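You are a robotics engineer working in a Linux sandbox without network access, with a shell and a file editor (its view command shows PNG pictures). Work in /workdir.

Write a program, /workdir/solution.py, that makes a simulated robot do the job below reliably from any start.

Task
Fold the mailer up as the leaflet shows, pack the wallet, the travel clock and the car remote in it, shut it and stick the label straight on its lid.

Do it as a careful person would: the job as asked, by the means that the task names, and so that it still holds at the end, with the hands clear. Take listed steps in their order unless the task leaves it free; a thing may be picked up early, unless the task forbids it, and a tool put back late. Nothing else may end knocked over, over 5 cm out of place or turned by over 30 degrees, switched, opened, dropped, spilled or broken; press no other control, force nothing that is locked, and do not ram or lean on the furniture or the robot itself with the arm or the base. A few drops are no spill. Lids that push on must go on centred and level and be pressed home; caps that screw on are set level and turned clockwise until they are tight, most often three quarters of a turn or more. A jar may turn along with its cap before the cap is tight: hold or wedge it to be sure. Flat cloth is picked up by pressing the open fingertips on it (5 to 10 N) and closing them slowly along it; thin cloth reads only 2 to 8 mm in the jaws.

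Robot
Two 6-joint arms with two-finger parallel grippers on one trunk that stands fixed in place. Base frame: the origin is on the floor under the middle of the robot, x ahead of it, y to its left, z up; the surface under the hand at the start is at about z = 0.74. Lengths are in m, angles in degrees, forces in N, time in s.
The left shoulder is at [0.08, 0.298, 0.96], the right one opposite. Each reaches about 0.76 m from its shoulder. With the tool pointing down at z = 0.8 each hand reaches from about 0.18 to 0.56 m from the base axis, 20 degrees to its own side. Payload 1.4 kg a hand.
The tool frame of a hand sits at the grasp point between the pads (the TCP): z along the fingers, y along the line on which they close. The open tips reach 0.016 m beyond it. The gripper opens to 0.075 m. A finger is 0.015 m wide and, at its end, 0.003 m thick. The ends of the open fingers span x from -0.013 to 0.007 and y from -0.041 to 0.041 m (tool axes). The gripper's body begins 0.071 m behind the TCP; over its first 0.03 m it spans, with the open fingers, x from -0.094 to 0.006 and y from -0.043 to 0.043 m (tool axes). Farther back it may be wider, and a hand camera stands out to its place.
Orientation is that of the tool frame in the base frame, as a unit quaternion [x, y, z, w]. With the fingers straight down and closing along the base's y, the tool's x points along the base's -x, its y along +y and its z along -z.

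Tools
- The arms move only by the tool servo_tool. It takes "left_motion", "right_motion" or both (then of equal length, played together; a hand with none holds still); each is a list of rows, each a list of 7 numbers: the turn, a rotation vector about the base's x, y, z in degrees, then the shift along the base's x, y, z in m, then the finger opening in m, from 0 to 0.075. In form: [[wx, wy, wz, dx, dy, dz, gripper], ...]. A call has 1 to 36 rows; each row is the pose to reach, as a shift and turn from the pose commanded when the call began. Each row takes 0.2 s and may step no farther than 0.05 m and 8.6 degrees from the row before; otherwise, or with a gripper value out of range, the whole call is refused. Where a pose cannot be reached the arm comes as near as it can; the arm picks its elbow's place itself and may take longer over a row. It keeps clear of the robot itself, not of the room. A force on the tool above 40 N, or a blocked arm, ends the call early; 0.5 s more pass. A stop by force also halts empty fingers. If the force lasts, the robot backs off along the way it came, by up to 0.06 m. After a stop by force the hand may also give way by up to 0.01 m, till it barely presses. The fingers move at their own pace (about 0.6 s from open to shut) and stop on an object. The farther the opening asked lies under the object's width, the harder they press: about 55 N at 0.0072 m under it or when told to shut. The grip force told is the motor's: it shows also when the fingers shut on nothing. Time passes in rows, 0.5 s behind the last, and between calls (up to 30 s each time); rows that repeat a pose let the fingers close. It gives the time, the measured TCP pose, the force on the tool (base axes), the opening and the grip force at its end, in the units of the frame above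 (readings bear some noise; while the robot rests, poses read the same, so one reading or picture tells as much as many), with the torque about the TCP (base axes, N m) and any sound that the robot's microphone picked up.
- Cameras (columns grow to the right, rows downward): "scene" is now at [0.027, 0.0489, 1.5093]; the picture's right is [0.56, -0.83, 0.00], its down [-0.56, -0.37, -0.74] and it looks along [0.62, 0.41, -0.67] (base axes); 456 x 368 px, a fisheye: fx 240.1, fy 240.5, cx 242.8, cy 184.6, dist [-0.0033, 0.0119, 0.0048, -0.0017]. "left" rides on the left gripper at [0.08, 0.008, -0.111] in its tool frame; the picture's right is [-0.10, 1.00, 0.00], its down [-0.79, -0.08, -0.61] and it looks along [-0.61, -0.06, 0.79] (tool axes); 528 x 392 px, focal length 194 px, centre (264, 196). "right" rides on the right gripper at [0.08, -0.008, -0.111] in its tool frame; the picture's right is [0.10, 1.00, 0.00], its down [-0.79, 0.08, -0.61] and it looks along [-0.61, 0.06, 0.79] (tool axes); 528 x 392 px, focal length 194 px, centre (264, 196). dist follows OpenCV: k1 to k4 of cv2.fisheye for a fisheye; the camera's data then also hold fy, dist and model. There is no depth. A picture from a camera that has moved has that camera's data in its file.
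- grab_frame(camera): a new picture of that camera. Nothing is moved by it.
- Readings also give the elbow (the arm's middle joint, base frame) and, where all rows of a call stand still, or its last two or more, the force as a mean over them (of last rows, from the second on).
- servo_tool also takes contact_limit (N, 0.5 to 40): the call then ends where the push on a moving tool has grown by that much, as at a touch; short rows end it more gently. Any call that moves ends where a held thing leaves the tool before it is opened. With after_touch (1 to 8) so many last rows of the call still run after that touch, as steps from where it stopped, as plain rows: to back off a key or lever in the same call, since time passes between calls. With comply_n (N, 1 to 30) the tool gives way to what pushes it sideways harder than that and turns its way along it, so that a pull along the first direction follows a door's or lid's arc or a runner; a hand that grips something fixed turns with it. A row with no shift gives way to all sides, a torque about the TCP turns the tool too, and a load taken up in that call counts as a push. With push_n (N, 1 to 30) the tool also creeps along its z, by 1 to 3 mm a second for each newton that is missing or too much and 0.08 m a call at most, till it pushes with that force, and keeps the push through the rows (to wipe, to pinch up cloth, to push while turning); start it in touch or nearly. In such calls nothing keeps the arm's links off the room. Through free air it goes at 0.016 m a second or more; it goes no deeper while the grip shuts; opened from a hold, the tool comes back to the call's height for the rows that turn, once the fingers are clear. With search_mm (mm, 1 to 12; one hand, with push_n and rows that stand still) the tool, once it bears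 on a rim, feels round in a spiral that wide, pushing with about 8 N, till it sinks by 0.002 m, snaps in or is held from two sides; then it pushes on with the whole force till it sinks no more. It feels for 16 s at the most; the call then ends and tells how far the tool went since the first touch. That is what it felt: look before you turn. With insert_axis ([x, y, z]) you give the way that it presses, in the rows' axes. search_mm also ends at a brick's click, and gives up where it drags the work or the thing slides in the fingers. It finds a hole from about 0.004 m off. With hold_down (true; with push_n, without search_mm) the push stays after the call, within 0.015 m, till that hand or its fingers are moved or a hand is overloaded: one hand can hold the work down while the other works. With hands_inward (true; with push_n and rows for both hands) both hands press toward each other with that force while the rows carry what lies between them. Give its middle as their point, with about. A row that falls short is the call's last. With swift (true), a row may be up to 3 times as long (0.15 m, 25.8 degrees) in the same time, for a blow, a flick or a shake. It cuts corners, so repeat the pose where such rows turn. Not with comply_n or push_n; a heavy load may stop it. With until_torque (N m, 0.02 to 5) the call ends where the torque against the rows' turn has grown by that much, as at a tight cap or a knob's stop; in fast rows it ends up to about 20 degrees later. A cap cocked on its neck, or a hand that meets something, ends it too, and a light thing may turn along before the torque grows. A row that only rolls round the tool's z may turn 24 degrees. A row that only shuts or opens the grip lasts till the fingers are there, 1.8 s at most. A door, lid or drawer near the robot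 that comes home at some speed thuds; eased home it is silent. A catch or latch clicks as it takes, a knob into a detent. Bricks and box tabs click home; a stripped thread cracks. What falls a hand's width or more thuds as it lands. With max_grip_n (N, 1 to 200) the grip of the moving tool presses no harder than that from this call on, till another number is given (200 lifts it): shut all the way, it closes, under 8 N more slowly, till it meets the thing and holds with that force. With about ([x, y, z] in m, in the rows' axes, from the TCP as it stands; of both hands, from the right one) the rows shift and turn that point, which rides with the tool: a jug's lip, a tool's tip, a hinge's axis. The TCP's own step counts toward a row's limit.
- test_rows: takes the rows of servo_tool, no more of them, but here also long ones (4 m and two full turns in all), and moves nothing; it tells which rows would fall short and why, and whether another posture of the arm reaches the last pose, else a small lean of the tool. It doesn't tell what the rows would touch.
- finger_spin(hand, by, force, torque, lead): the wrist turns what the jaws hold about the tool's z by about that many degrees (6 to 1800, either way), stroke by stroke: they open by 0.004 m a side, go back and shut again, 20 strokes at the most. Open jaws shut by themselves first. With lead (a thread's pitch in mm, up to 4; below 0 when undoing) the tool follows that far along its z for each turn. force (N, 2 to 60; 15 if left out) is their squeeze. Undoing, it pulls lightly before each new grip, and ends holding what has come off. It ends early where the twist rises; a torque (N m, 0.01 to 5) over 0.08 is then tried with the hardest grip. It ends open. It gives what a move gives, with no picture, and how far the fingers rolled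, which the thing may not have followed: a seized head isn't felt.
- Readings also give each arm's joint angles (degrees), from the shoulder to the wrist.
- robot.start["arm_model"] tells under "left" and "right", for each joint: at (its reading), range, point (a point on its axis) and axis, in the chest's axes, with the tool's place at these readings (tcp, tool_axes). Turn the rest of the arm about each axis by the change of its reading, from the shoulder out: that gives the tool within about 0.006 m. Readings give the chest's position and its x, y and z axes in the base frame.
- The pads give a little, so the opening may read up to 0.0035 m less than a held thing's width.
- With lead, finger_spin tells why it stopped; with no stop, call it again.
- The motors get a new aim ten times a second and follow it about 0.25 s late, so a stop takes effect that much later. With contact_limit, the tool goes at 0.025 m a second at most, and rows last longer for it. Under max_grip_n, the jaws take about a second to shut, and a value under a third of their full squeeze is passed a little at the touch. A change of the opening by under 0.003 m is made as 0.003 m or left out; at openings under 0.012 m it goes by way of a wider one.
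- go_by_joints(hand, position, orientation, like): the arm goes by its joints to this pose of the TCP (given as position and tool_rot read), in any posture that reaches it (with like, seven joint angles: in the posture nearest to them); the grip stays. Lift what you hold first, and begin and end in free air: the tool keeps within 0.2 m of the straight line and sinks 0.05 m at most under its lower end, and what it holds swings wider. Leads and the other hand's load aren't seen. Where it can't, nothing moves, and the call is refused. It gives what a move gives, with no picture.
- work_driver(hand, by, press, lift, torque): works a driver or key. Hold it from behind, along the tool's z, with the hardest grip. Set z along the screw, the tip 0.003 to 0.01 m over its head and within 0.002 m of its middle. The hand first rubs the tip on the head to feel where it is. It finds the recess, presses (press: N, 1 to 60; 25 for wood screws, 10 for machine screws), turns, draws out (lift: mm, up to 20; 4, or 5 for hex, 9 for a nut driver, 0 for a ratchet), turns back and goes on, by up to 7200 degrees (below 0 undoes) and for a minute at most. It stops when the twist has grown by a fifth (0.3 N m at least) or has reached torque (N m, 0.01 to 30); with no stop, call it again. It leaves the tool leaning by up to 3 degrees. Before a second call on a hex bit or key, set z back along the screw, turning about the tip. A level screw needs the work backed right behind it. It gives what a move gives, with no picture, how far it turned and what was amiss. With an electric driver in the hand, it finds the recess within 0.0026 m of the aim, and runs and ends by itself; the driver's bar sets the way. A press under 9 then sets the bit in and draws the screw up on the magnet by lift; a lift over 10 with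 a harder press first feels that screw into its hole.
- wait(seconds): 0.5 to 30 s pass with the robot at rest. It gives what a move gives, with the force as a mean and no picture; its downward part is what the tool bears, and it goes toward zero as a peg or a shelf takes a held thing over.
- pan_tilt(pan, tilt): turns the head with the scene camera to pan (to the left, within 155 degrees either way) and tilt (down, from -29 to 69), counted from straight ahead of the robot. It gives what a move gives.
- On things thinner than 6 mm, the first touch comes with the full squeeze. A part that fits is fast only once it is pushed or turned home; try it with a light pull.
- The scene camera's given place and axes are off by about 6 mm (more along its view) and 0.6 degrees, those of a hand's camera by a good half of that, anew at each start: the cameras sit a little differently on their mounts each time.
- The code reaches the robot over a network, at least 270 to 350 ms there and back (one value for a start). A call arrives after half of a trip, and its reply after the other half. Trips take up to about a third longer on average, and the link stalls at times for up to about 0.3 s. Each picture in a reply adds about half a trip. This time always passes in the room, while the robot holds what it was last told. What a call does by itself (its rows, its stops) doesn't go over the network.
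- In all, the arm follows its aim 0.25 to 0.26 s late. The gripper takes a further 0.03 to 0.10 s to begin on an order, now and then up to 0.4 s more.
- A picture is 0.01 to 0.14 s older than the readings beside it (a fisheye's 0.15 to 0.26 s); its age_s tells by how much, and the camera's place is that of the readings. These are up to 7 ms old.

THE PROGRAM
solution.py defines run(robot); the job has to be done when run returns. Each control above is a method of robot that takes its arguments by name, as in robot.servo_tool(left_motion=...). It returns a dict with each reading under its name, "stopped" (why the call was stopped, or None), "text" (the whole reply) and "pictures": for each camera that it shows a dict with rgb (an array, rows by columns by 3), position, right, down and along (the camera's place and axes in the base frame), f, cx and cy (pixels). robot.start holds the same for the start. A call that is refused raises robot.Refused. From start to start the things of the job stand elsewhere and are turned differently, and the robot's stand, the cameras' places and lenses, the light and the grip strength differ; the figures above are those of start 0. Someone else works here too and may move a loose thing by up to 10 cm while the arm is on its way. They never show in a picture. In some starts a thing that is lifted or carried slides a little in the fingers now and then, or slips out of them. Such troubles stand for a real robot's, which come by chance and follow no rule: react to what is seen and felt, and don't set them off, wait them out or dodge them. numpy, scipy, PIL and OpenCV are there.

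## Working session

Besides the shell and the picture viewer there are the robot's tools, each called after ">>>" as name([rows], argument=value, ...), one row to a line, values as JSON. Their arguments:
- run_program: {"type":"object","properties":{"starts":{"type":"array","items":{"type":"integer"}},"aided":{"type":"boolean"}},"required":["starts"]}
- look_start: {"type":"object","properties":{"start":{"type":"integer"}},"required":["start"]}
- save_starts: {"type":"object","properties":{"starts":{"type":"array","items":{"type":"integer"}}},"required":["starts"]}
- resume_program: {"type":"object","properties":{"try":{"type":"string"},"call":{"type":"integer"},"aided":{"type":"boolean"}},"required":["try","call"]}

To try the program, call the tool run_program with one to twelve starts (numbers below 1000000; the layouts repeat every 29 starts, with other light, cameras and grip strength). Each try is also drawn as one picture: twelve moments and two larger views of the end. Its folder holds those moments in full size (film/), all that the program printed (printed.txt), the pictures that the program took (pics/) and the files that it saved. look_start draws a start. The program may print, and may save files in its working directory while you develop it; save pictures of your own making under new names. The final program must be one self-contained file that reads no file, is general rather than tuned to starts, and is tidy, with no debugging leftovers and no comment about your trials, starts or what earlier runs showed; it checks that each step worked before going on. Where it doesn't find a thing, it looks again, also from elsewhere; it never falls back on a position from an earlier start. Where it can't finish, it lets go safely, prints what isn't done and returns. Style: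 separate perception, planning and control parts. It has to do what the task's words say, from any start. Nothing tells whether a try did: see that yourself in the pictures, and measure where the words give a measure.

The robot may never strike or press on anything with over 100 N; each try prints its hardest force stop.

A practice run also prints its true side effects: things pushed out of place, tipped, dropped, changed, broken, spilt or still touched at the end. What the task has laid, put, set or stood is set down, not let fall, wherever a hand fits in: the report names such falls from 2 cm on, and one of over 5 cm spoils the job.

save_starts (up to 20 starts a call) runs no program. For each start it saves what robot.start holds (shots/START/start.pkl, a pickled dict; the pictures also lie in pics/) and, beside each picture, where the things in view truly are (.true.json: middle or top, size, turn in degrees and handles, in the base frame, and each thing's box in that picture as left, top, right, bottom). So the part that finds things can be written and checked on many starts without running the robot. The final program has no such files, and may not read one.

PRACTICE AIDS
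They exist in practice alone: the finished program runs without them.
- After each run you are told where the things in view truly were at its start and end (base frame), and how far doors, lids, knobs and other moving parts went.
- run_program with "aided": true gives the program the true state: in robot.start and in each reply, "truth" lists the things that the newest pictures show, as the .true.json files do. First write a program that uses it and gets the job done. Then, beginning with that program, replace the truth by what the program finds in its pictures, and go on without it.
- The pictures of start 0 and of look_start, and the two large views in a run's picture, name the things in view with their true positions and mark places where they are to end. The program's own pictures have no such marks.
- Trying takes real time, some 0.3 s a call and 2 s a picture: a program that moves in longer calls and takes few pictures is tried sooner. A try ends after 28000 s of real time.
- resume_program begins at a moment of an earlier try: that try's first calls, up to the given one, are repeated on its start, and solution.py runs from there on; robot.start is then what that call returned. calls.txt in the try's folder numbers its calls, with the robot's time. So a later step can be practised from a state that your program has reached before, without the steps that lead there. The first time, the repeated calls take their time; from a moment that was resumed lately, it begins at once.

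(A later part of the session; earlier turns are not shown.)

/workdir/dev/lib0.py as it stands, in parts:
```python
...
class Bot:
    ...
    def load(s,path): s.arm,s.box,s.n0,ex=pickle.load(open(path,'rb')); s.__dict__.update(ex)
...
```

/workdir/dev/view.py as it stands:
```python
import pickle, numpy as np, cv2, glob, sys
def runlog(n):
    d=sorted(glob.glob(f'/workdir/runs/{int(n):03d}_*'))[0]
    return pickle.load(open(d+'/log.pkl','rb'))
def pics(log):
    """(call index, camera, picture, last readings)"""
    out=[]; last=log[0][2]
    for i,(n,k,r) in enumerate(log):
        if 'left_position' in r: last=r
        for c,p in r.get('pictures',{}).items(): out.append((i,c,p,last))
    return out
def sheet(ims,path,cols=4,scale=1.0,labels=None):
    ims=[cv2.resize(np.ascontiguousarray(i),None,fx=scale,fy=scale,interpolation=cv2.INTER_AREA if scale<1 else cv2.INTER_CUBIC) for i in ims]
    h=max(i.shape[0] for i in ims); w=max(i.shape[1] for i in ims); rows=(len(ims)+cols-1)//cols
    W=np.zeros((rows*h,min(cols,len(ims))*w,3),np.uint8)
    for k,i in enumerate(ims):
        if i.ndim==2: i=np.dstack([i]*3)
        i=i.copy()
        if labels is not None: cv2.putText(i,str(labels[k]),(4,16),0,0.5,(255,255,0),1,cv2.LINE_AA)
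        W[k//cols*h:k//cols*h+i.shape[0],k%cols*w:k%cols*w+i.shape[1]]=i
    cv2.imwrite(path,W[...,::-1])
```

```bash
cd /workdir; cat shots/11/pics/000_scene.true.json | python -c "
import json,sys
d=json.load(sys.stdin)
print([k for k in d])
for t in d['things']:
    if 'mailer ' not in t['name'] or 'lid' == t['name'][-3:]: print(t)
"; cat dev/u3.py dev/u1.py
```

```text
['time_s', 'things']
{'name': 'mailer', 'centre': [0.388, 0.004, 0.741], 'size': [0.196, 0.098, 0.003], 'yaw': -81.0, 'tilt': 0, 'foot_top_z': [0.74, 0.743], 'box': [201, 192, 262, 229]}
{'name': 'wallet', 'centre': [0.401, 0.49, 0.748], 'size': [0.092, 0.056, 0.016], 'yaw': 153.0, 'tilt': 0, 'foot_top_z': [0.74, 0.756], 'box': [92, 199, 116, 226]}
{'name': 'travel clock', 'centre': [0.325, 0.33, 0.748], 'size': [0.072, 0.05, 0.016], 'yaw': 50.0, 'tilt': 0, 'foot_top_z': [0.74, 0.756], 'box': [126, 219, 151, 242]}
{'name': 'car remote', 'centre': [0.535, -0.195, 0.748], 'size': [0.078, 0.034, 0.016], 'yaw': 34.0, 'tilt': 0, 'foot_top_z': [0.74, 0.756], 'box': [273, 163, 291, 180]}
{'name': 'label', 'centre': [0.376, -0.354, 0.815], 'size': [0.062, 0.07, 0.0], 'yaw': -106.0, 'tilt': 0, 'foot_top_z': [0.815, 0.816], 'box': [329, 185, 347, 206]}
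{'name': 'label feeder', 'centre': [0.422, -0.367, 0.777], 'size': [0.12, 0.118, 0.075], 'yaw': -106.0, 'tilt': 0, 'foot_top_z': [0.74, 0.815], 'box': [315, 167, 353, 210]}
{'name': 'mailer lid', 'centre': [0.553, 0.031, 0.741], 'moves': 'turns', 'axis': [0.16, -0.99, 0.0], 'pivot': [0.506, 0.023, 0.741], 'now': -0.0, 'shut_open': [90.0, 0.0], 'box': [197, 156, 248, 186]}
from ld import *
S=[0,2,6,7,8,11,17,18,20,23,24,25]; D=pickle.load(open('/workdir/dev/cal96.pkl','rb')); ims=[]
for s in S:
    G=grabs(logof(96,s)); cal=Calibration(); cal.errors=D[s][0]; p,_=picture_of(G[0],cal); w=World(); w.table=find_table(p); e=Eyes(None,w); T=alltruth(s); o=[]; im=None
    g=D[s][1][0]; gt=T['mailer']; w.leaflet=find_leaflet(p,w); w.poses['feeder']=e.find_feeder(p)
    for n,tn in (('label','label'),('mailer','mailer'),('wallet','wallet'),('clock','travel clock'),('remote','car remote')):
        t=time.time(); pose=e.search(n,p) if n!='label' else w.poses['feeder']
        if pose is None: o.append(f'{n} NONE {e.score:.2f}'); continue
        f=e.refine(n,[p],pose); tt=to_world(g,to_local(gt,T[tn]*[1,1,0])); tt[2]=T[tn][2]+g[2]-gt[2]; d=f.values-tt; d[2]=wrap(d[2],LOOKS[n].period if n!='label' else 360)
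        o.append(f'{n[:3]} {e.score:.2f} {f.share:.2f} {d.round(0)}'); im=overlay(p,w.shape(n,f.values),im=im)
    print(s,*o); ims.append(im[100:600,30:])
sheet(ims,'/workdir/v/a.png',3,0.7)
from ld import *
S=[0,2,6,7,8,11,17,18,20,23,24,25]; out={}
for s in S:
    L=logof(96,s); G=grabs(L); err,pl=[r for i,n,k,r in L if n=='mark'][0]
    cal=Calibration(); cal.errors=err.copy(); cal.placings=list(pl)
    for g in G[1:]:
        p,st=picture_of(g,cal); cal.add(p,g[1],st)
    for _ in range(6): m=cal.solve()
    out[s]=cal; print(s,len(cal.sightings),round(m,2),cal.errors[:18].round(1),cal.errors[30:33].round(1),cal.errors[36:].round(1),(cal.placings[0]-alltruth(s)['mailer']).round(1))
pickle.dump({s:(c.errors,c.placings,[tuple(x) for x in c.sightings]) for s,c in out.items()},open('/workdir/dev/cal96.pkl','wb'))
E=np.array([np.r_[c.errors[:36]].reshape(2,18) for c in out.values()]); print(E.mean(0)); print(E.std(0))
```

View /workdir/v/a.png

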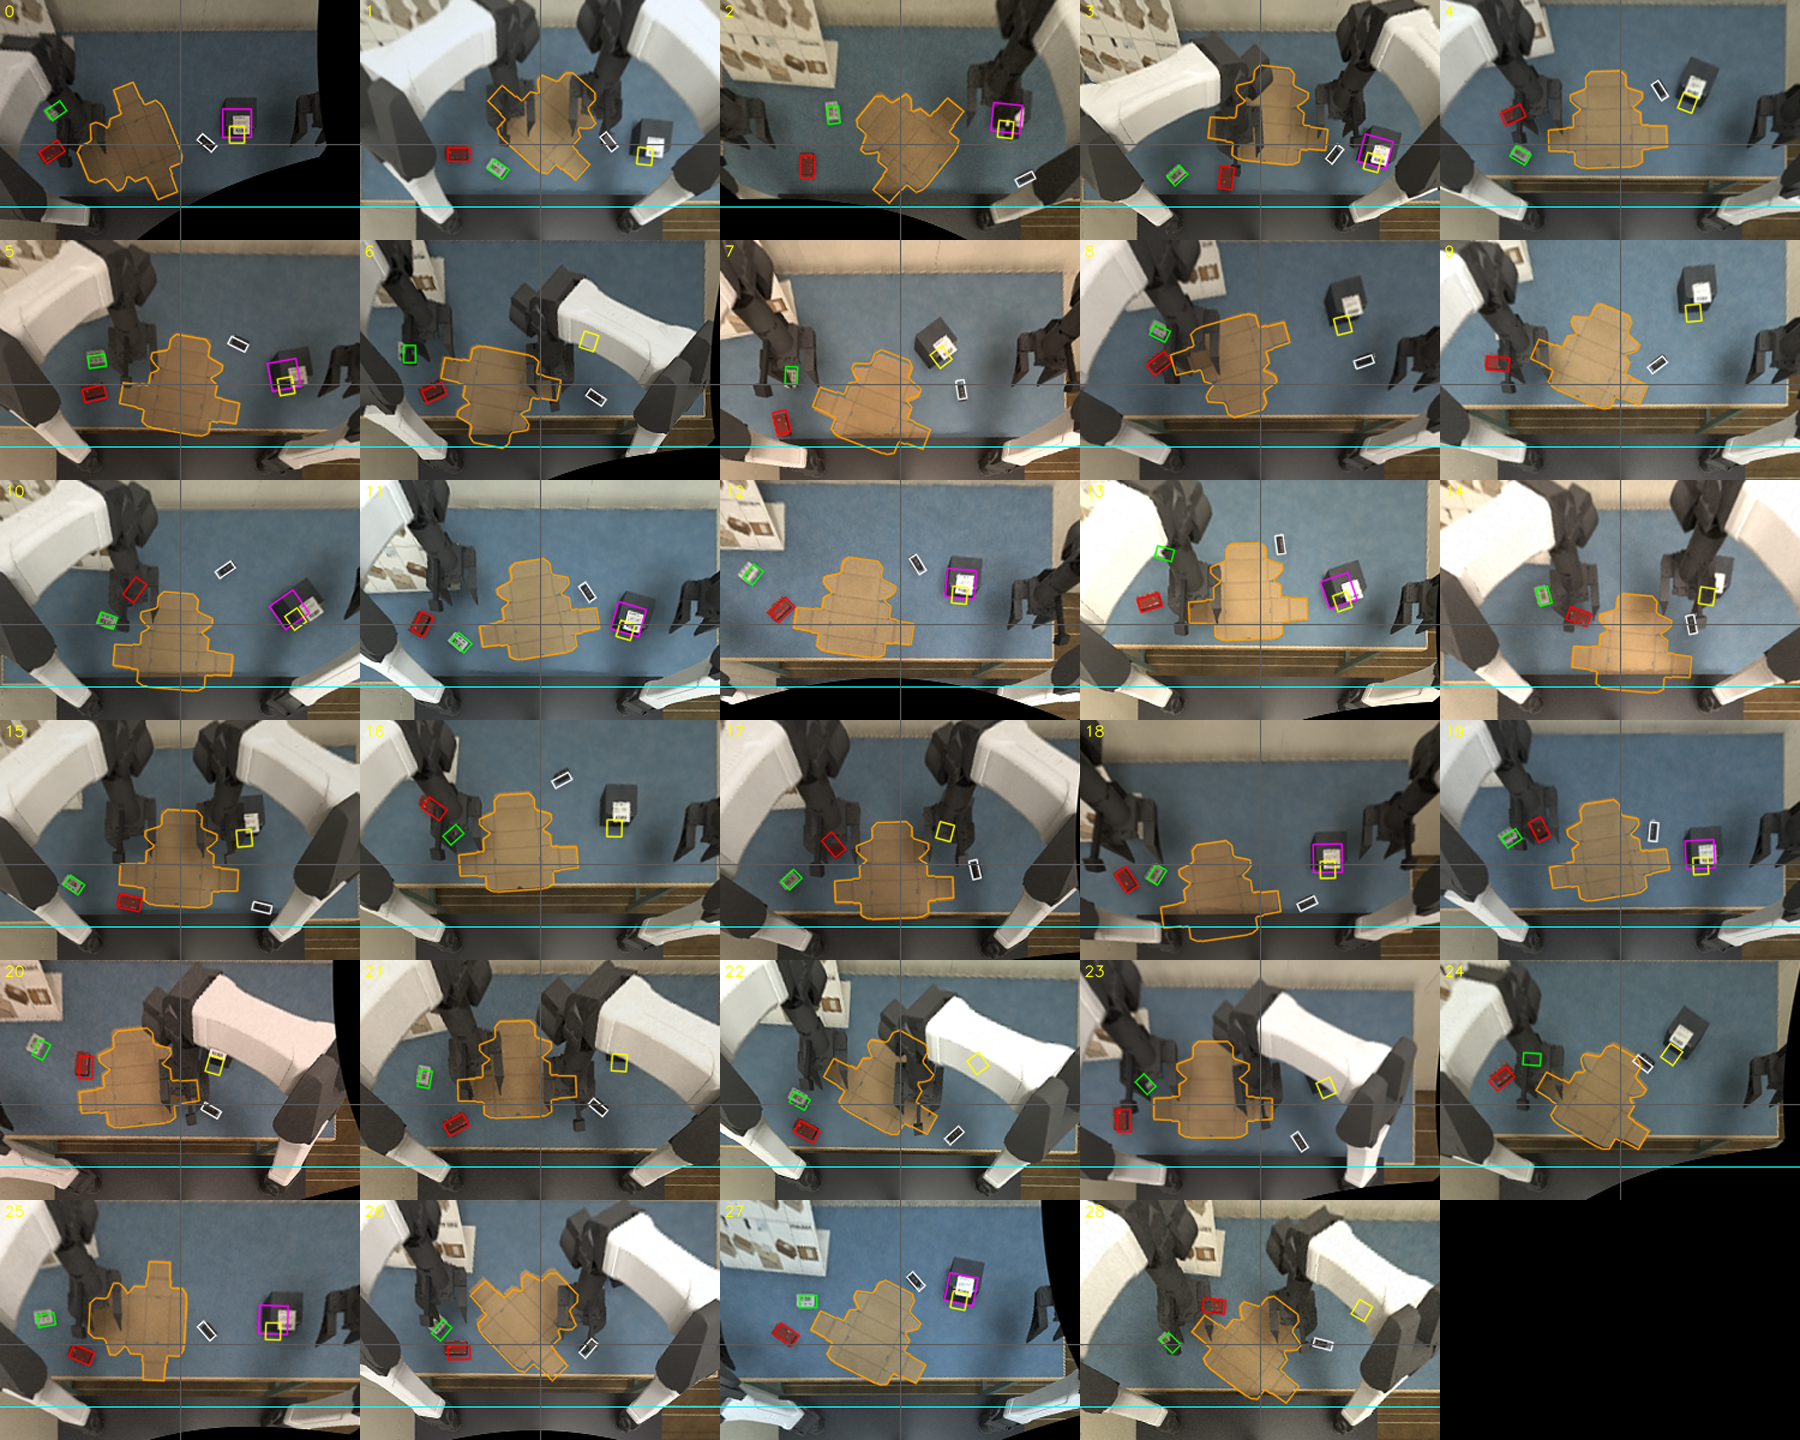

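```bash
cd /workdir; grep -l lpin runs/*/solution.py | tr '\n' ' '; echo; sed -n 117,122p dev/lib5.py; for n in $(grep -l lpin runs/*/solution.py | tail -2); do echo "== $n"; cat $n; tail -25 $(dirname $n)/printed.txt | cut -c1-220; done
```

```text
runs/087_start11/solution.py runs/088_start11/solution.py runs/089_start11/solution.py 
def lpin(S,g,back=0,up=0,ln=68,hd=-35,x=19,y=-22,z=75.3):
    R=bo(0,ln,0,hd); u=R[:,2]*[1,1,0]; u/=np.linalg.norm(u)
    return Q(S,np.array([x,y,z+up-3*np.cos(D(ln))])-back*u,R,g,d=0)
def lpin(S,g,back=0,up=0,fw=45,yaw=90,x=0,y=-24,z=75.3):
    R=bo(fw,0,yaw)
    return Q(S,np.array([x,y-back,z+up]),R,g,d=0)
== runs/088_start11/solution.py
import sys; sys.path.insert(0,'/workdir/dev')
from lib5 import *
def run(robot):
    b=Bot(robot); b.load('/workdir/runs/085_start11/shut.pkl'); R,L=Side(b,1),Side(b,-1); S=R
    def rep(tag):
        if DRY[0]: return b.st(tag)
        t=b.tr('label'); print(tag,b.B(actual(b,'right')).round(1),b.last['right_width'],np.round(b.last['right_contact_force']),(b.B(np.array(t['centre'])).round(),t['yaw'],t['tilt'],t['size'],t['foot_top_z']) if t else '',b.last.get('heard',''))
    try:
        b.k_box=b.box.copy(); b.box=np.array([0.376,-0.354,D(-106)])
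        b.goto(r=lpin(S,44,0,70,fw=42)); b.goto(l=L.P([290,-20,130],0,50,0,75)); S.move(w=[lpin(S,44,3,3,fw=42)]); S.move(w=[lpin(S,44,fw=42)]); rep('at'); b.look('r')
        S.move(w=[lpin(S,0,fw=42)],hold=4); rep('shut'); b.look('r','l'); b.save('pin')
        S.move(0.003,w=[lpin(S,0,0,12,fw=42)]); rep('12'); b.look('r')
        S.move(0.005,w=[lpin(S,0,0,40,fw=42)]); rep('40'); b.look('r','l'); b.save('up')
    finally: b.r.dump()
at [ -0.2 -23.7  75.9] 0.0443 [-1.  1.  1.] (array([ 0.,  0., 75.]), -106.0, 0, [0.062, 0.07, 0.0], [0.815, 0.816]) 
Traceback (most recent call last):
  File "solution.py", line 11, in run
    S.move(w=[lpin(S,0,fw=42)],hold=4); rep('shut'); b.look('r','l'); b.save('pin')
    ~~~~~~^^^^^^^^^^^^^^^^^^^^^^^^^^^^
  File "/workdir/dev/lib4.py", line 9, in move
    def move(z,v=0.01,hold=2,**k): z.b.move(v,hold,**{z.n[a]:w for a,w in k.items()})
                                   ~~~~~~~~^^^^^^^^^^^^^^^^^^^^^^^^^^^^^^^^^^^^^^^^^^
  File "/workdir/dev/lib2.py", line 25, in move
    s.play({{'l':'left','r':'right'}[h]:s.lpath({'l':'left','r':'right'}[h],w,v) for h,w in k.items()},hold)
    ~~~~~~^^^^^^^^^^^^^^^^^^^^^^^^^^^^^^^^^^^^^^^^^^^^^^^^^^^^^^^^^^^^^^^^^^^^^^^^^^^^^^^^^^^^^^^^^^^^^^^^^^
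  File "/workdir/dev/lib3.py", line 23, in play
    if DRY[0] is None: return super().play(paths,hold,**kw)
                              ~~~~~~~~~~~~^^^^^^^^^^^^^^^^^
  File "/workdir/dev/lib1.py", line 15, in play
    return super().play(out,hold,**kw)
           ~~~~~~~~~~~~^^^^^^^^^^^^^^^
  File "/workdir/dev/lib0.py", line 61, in play
    if 'held thing' not in s.last['stopped']: raise RuntimeError(s.last['stopped'])
                                              ^^^^^^^^^^^^^^^^^^^^^^^^^^^^^^^^^^^^^
RuntimeError: stopped in row 1 (right hand): the force on the tool passed its limit at 40 N (the readings are from after the stop); the commanded pose is now the measured one
== runs/089_start11/solution.py
import sys; sys.path.insert(0,'/workdir/dev')
from lib5 import *
def run(robot):
    b=Bot(robot); b.load('/workdir/runs/085_start11/shut.pkl'); R,L=Side(b,1),Side(b,-1); S=R; b.n0=307
    def rep(tag):
        if DRY[0]: return b.st(tag)
        t=b.tr('label'); print(tag,b.B(actual(b,'right')).round(1),b.last['right_width'],np.round(b.last['right_contact_force']),(b.B(np.array(t['centre'])).round(),t['yaw'],t['tilt'],t['size'],t['foot_top_z']) if t else '',b.last.get('heard',''))
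    try:
        b.k_box=b.box.copy(); b.box=np.array([0.376,-0.354,D(-106)]); reanchor(b); b.arm['right'].pt=np.array([0,0,0.016]); b.arm['right'].g=0; b.arm['left'].g=0.075
        rep('0'); b.look('r','l')
        S.move(0.003,w=[lpin(S,0,-4,25,fw=42)]); rep('25'); b.look('r')
        S.move(0.003,w=[lpin(S,0,-4,40,fw=42)]); rep('40'); b.look('r','l')
        S.move(0.005,w=[lpin(S,0,0,80,fw=42)]); rep('80'); b.look('r','l'); b.save('up')
    finally: b.r.dump()
0 [ -0.9 -19.8  87.3] 0.0002 [-4.  1.  4.] (array([-0.,  4., 85.]), -108.0, 5, [0.062, 0.07, 0.0], [0.814, 0.836]) 
25 [ -0.  -19.9  98.3] 0.0002 [ 0.  1. -1.] (array([ 1.,  3., 91.]), -108.0, 23, [0.062, 0.07, 0.0], [0.815, 0.847]) 
40 [  0.3 -19.5 112.3] 0.0002 [ 1.  1. -1.] (array([ 1.,  0., 98.]), -108.0, 39, [0.062, 0.07, 0.0], [0.815, 0.861]) 
80 [ -0.4 -23.2 152.7] 0.0002 [ 0. -1. -1.] (array([  2.,  -7., 134.]), -109.0, 51, [0.062, 0.07, 0.0], [0.846, 0.902]) 
CHECKPOINT up 317
```

```bash
cd /workdir; for n in 090 091 092 093; do echo "== $n"; tail -n +3 runs/${n}_start11/solution.py | cut -c1-260 | tail -14; tail -14 runs/${n}_start11/printed.txt | cut -c1-200; done; cd dev; python -c "
from view import *
P=[]
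for n in (88,89,90,91):
    try: P+=[(n,i,c,p) for i,c,p,l in pics(runlog(n)) if i>0]
    except Exception as e: print(n,e)
print([(n,i,c) for n,i,c,p in P])
sheet([p['rgb'] for n,i,c,p in P][:20],'/workdir/v/a.png',5,0.7,[f'{n} {i} {c}' for n,i,c,p in P])
"
```

```text
== 090
        t=b.tr('label'); m=b.tr('mailer lid'); print(tag,b.B(actual(b,'right')).round(1),b.last['right_width'],np.round(b.last['right_contact_force']),(b.B(np.array(t['centre'])).round(),t['yaw'],t['tilt'],t['foot_top_z']) if t else '',b.B(np.array(m['centre']
    try:
        b.box=np.array([0.406,0.033,D(-91)])
        T=lambda y,z,g=0,fw=58,side=0: Q(S,[0,y,z],rz(D(3))@bo(fw,0,90),g,side=side,d=0)
        H=lambda x,y,z,f=0: L.P([x,y,z],0,35,0,0,(0,0,-f))
        b.goto(l=H(150,20,160)); b.goto(r=T(-15,160)); S.move(w=[T(-13,120)]); rep('over'); b.look('l')
        S.move(0.003,w=[T(-13,106)]); rep('touch')
        S.move(0.003,w=[T(-18,96),T(-22,86),T(-23,80)]); rep('down'); b.look('l','r')
        L.move(w=[H(10,22,100),H(10,22,75),H(10,22,75,8)]); rep('held'); b.look('r'); b.save('held')
        S.move(w=[T(-23,80,8,side=1)],hold=4); rep('open'); b.look('r')
        S.move(0.003,w=[T(-30,79,8,side=1)]); rep('7'); b.look('r')
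        S.move(0.003,w=[T(-45,79,8,side=1)]); rep('22'); b.look('r')
        S.move(w=[T(-70,100,8,side=1)]); rep('out'); b.look('r'); b.save('out')
    finally: b.r.dump()
over [  2.  -12.5 117.4] 0.0002 [-1.  0.  0.] (array([  2.,   8., 102.]), -91.0, 36, [0.821, 0.863]) [ 0.  0. 70.] 
touch [  2.4 -12.6 102.2] 0.0002 [-0.  2.  1.] (array([ 2., 10., 91.]), -91.0, 28, [0.814, 0.848]) [ 0.  0. 70.] 
down [  0.  -22.4  79.7] 0.0002 [ 0. -1.  1.] (array([ 1.,  4., 78.]), -92.0, 4, [0.812, 0.825]) [-1. -1. 70.] 
held [ -0.4 -22.3  79.2] 0.0002 [ 1. -0.  1.] (array([ 1.,  4., 78.]), -92.0, 2, [0.812, 0.824]) [-1. -1. 70.] 
CHECKPOINT held 327
open [  0.8 -23.   75.2] 0.0083 [ 0.  1. -0.] (array([ 1.,  3., 76.]), -92.0, 3, [0.811, 0.82]) [-1. -1. 70.] 
7 [  0.9 -30.7  75.2] 0.0083 [ 0.  2. -1.] (array([ 1.,  2., 74.]), -92.0, 3, [0.811, 0.817]) [-1. -1. 70.] 
22 [  1.7 -45.8  73. ] 0.0083 [ 0.  1. -1.] (array([ 1.,  2., 73.]), -92.0, 3, [0.811, 0.814]) [-1. -1. 70.] 
out [  1.8 -69.9  94. ] 0.0083 [0. 0. 0.] (array([ 1.,  2., 73.]), -92.0, 3, [0.811, 0.814]) [-1. -1. 70.] 
CHECKPOINT out 335
== 091
            if best is None or m>best[0]: best=(m,b.box.copy())
        b.box=best[1]; b.exp=None; S.goto(w=G(75,110)); b.look(S.n['w']); S.move(w=[G(75,0)]); S.move(w=[G(w-4,0)],hold=4); S.move(0.02,w=[G(w-4,110)]); b.box=box; rep('got',name,h)
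        P=lambda up,g,back=0: b.P(np.array([x,y-back,z])+up*np.array([0,-0.1,1]),rz(-np.pi/2)@Rp,g)
        b.exp=BOX; S.goto(w=P(110,w-4,70)); S.move(0.02,w=[P(90,w-4)]); b.st('over',''); b.look(S.n['w'])
        for u in (12,0): S.move(0.006,w=[P(u,w-4)]); rep('u%d'%u,name,h)
        S.move(w=[P(0,w+5)],hold=3); rep('let',name,h); S.move(w=[P(90,w+5)]); rep('out',name,h); b.look(S.n['w'])
        S.move(0.03,w=[P(110,w+5,70)]); S.goto(w=S.P([260,-60,200],10,20,0,40)); b.retrue()
    try:
        b.goto(r=R.P([260,-60,200],10,20,0,40))
        pack(R,'car remote',(0.535,-0.195,34-90),34,bo(41,0,0),(0,14),bo(41,0,0),38,15,21)
        pack(L,'travel clock',(0.325,0.33,50-90),50,bo(35,0,0),(0,12),bo(41,0,0),-28,15,21)
        pack(L,'wallet',(0.401,0.49,153),56,bo(0,0,-90),(28,0),rotx(18)@bo(0,-15,-90),0,10,48)
        b.save('packed')
    finally: b.r.dump()
                     ~~~~~~~~^^^^^^^^^^^^^^^^^^^^^^^^^^^^^^^^^^^
  File "/workdir/dev/lib2.py", line 23, in goto
    s.play({{'l':'left','r':'right'}[h]:s.jpath({'l':'left','r':'right'}[h],*w[:3]) for h,w in k.items()},1)
    ~~~~~~^^^^^^^^^^^^^^^^^^^^^^^^^^^^^^^^^^^^^^^^^^^^^^^^^^^^^^^^^^^^^^^^^^^^^^^^^^^^^^^^^^^^^^^^^^^^^^^^^^
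  File "/workdir/dev/lib3.py", line 23, in play
    if DRY[0] is None: return super().play(paths,hold,**kw)
                              ~~~~~~~~~~~~^^^^^^^^^^^^^^^^^
  File "/workdir/dev/lib1.py", line 15, in play
    return super().play(out,hold,**kw)
           ~~~~~~~~~~~~^^^^^^^^^^^^^^^
  File "/workdir/dev/lib0.py", line 70, in play
    if 'out of reach' in k: raise RuntimeError(k)
                            ^^^^^^^^^^^^^^^^^^^^^
RuntimeError: left hand out of reach, approached as far as the arm can
== 092
    S.move(h=[H(3),H(3,[2,0,-14])],w=[E(256,10),E(256,1),E(256,1,0,1.5)],hold=0)
    S.move(0.003,w=[E(249,0,2,1.5),E(246,0,4,3)],hold=0)
    S.move(h=[H(3,[N-4,0,-10-N])],w=[E(246,0,N,3)])
    for a0,a1 in((0,12),(12,20),(20,28),(28,36),(36,44),(44,60)):
        S.move(0.004,w=[A(a) for a in range(a0+4,a1+1,4)],**({'h':[H(3,[2,0,-15])]} if a0==20 else {})); b.st('p%d'%a1,w)
    S.move(0.006,w=[A(a) for a in range(65,top+1,5)]); b.st('peak',w); b.look(w)
    S.move(w=[A(a,k=0) for a in range(top-10,69,-10)]+[A(70,115,0)]); b.st('rest','')
    S.move(h=[H(3),H(60)],w=[S.P([240,-22,110],10,10,0,25)])
def run(robot):
    b=Bot(robot); b.load('/workdir/runs/005_start11/cal.pkl'); R,L=Side(b,1),Side(b,-1)
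    try:
        prise2(R,36); b.retrue(); b.goto(l=L.P([100,0,140],10,0,0)); b.goto(l=L.P([256,0,100],10,0,0)); b.goto(r=R.P([100,0,160],10,0,0)); b.st('swap','')
        prise2(L,42,n1=-0.7); b.retrue(); b.goto(r=R.P([60,0,150],10,20,0)); b.goto(r=R.P([240,0,130],0,30,0,30)); b.st('both',''); b.save('iw')
    finally: b.r.dump()
p60 r [196 -23  68] [1 1 0]  [-1  1  1] 0 0
peak r [136 -29  47] [ 4 -2  6]  [-1  1  2] 0 0
rest  [-1  1  2] 0 0
swap  [0 0 2] 0 0
p12 l [-239  -23   21] [-5 -2  2] liw=8 lwt=8 [0 0 1] 0 0
p20 l [-230  -23   36] [ 0 -1  0]  [0 0 1] 0 0
p28 l [-230  -20   44] [-1  1 -1]  [0 0 1] 0 0
p36 l [-225  -20   53] [-1  1 -1]  [0 0 1] 0 0
p44 l [-218  -20   61] [ 0  1 -2]  [0 0 1] 0 0
p60 l [-198  -23   70] [0 0 0]  [0 0 1] 0 0
peak l [-138  -27   44] [-3 -2  2]  [0 0 1] 0 0
rest  [0 0 2] 0 0
both  [0 0 2] 0 0
CHECKPOINT iw 60
== 093
    S.move(h=[H(3,[N-4,0,-10-N])],w=[E(246,0,N,3)])
    S.move(0.004,w=[A(4,10,N),A(8,15,N),A(12,25,N),A(12,40,N*.8),A(12,ln,N*.5)]); b.st('lean',w)
    S.move(0.004,w=[A(12,ln,3,12)],h=[H(3,[2,0,-15])]); b.st('under',w); b.look(w)
    for a0,a1 in((12,20),(20,28),(28,36),(36,44),(44,60)):
        S.move(0.004,w=[A(a,I(a,[30,60],[ln,40]),n1,12) for a in range(a0+4,a1+1,4)]); b.st('p%d'%a1,w)
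    S.move(0.006,w=[A(a,I(a,[60,100],[40,15]),n1,I(a,[60,90],[12,0]),r=I(a,[60,90],[76,62])) for a in range(65,top+1,5)]); b.st('peak',w); b.look(w)
    S.move(w=[A(a,15,0,k=0,r=62) for a in range(top-10,69,-10)]+[A(70,15,0,k=0,r=115)]); b.st('rest','')
    S.move(h=[H(3),H(60)],w=[S.P([240,-22,110],10,10,0,25)])
def run(robot):
    b=Bot(robot); b.load('/workdir/runs/005_start11/cal.pkl'); R,L=Side(b,1),Side(b,-1)
    try:
        prise2(R,52); b.retrue(); b.goto(l=L.P([100,0,140],10,0,0)); b.goto(l=L.P([256,0,100],10,0,0)); b.goto(r=R.P([100,0,160],10,0,0)); b.st('swap','')
        prise2(L,58,n1=-0.5); b.retrue(); b.goto(r=R.P([60,0,150],10,20,0)); b.goto(r=R.P([240,0,130],0,30,0,30)); b.st('both',''); b.save('iw')
    finally: b.r.dump()
                                   ~~~~~~~~^^^^^^^^^^^^^^^^^^^^^^^^^^^^^^^^^^^^^^^^^^
  File "/workdir/dev/lib2.py", line 25, in move
    s.play({{'l':'left','r':'right'}[h]:s.lpath({'l':'left','r':'right'}[h],w,v) for h,w in k.items()},hold)
    ~~~~~~^^^^^^^^^^^^^^^^^^^^^^^^^^^^^^^^^^^^^^^^^^^^^^^^^^^^^^^^^^^^^^^^^^^^^^^^^^^^^^^^^^^^^^^^^^^^^^^^^^
  File "/workdir/dev/lib3.py", line 23, in play
    if DRY[0] is None: return super().play(paths,hold,**kw)
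                              ~~~~~~~~~~~~^^^^^^^^^^^^^^^^^
  File "/workdir/dev/lib1.py", line 15, in play
    return super().play(out,hold,**kw)
           ~~~~~~~~~~~~^^^^^^^^^^^^^^^
  File "/workdir/dev/lib0.py", line 70, in play
    if 'out of reach' in k: raise RuntimeError(k)
                            ^^^^^^^^^^^^^^^^^^^^^
RuntimeError: right hand out of reach, approached as far as the arm can
[(88, 5, 'right'), (89, 1, 'right'), (89, 2, 'left'), (89, 4, 'right'), (89, 6, 'right'), (89, 7, 'left'), (89, 9, 'right'), (89, 10, 'left'), (90, 4, 'left'), (90, 7, 'left'), (90, 8, 'right'), (90, 10, 'right'), (90, 12, 'right'), (90, 14, 'right'), (90, 16, 'right'), (90, 18, 'right'), (91, 3, 'right'), (91, 11, 'right'), (91, 16, 'right'), (91, 20, 'left'), (91, 26, 'left'), (91, 31, 'left')]
```

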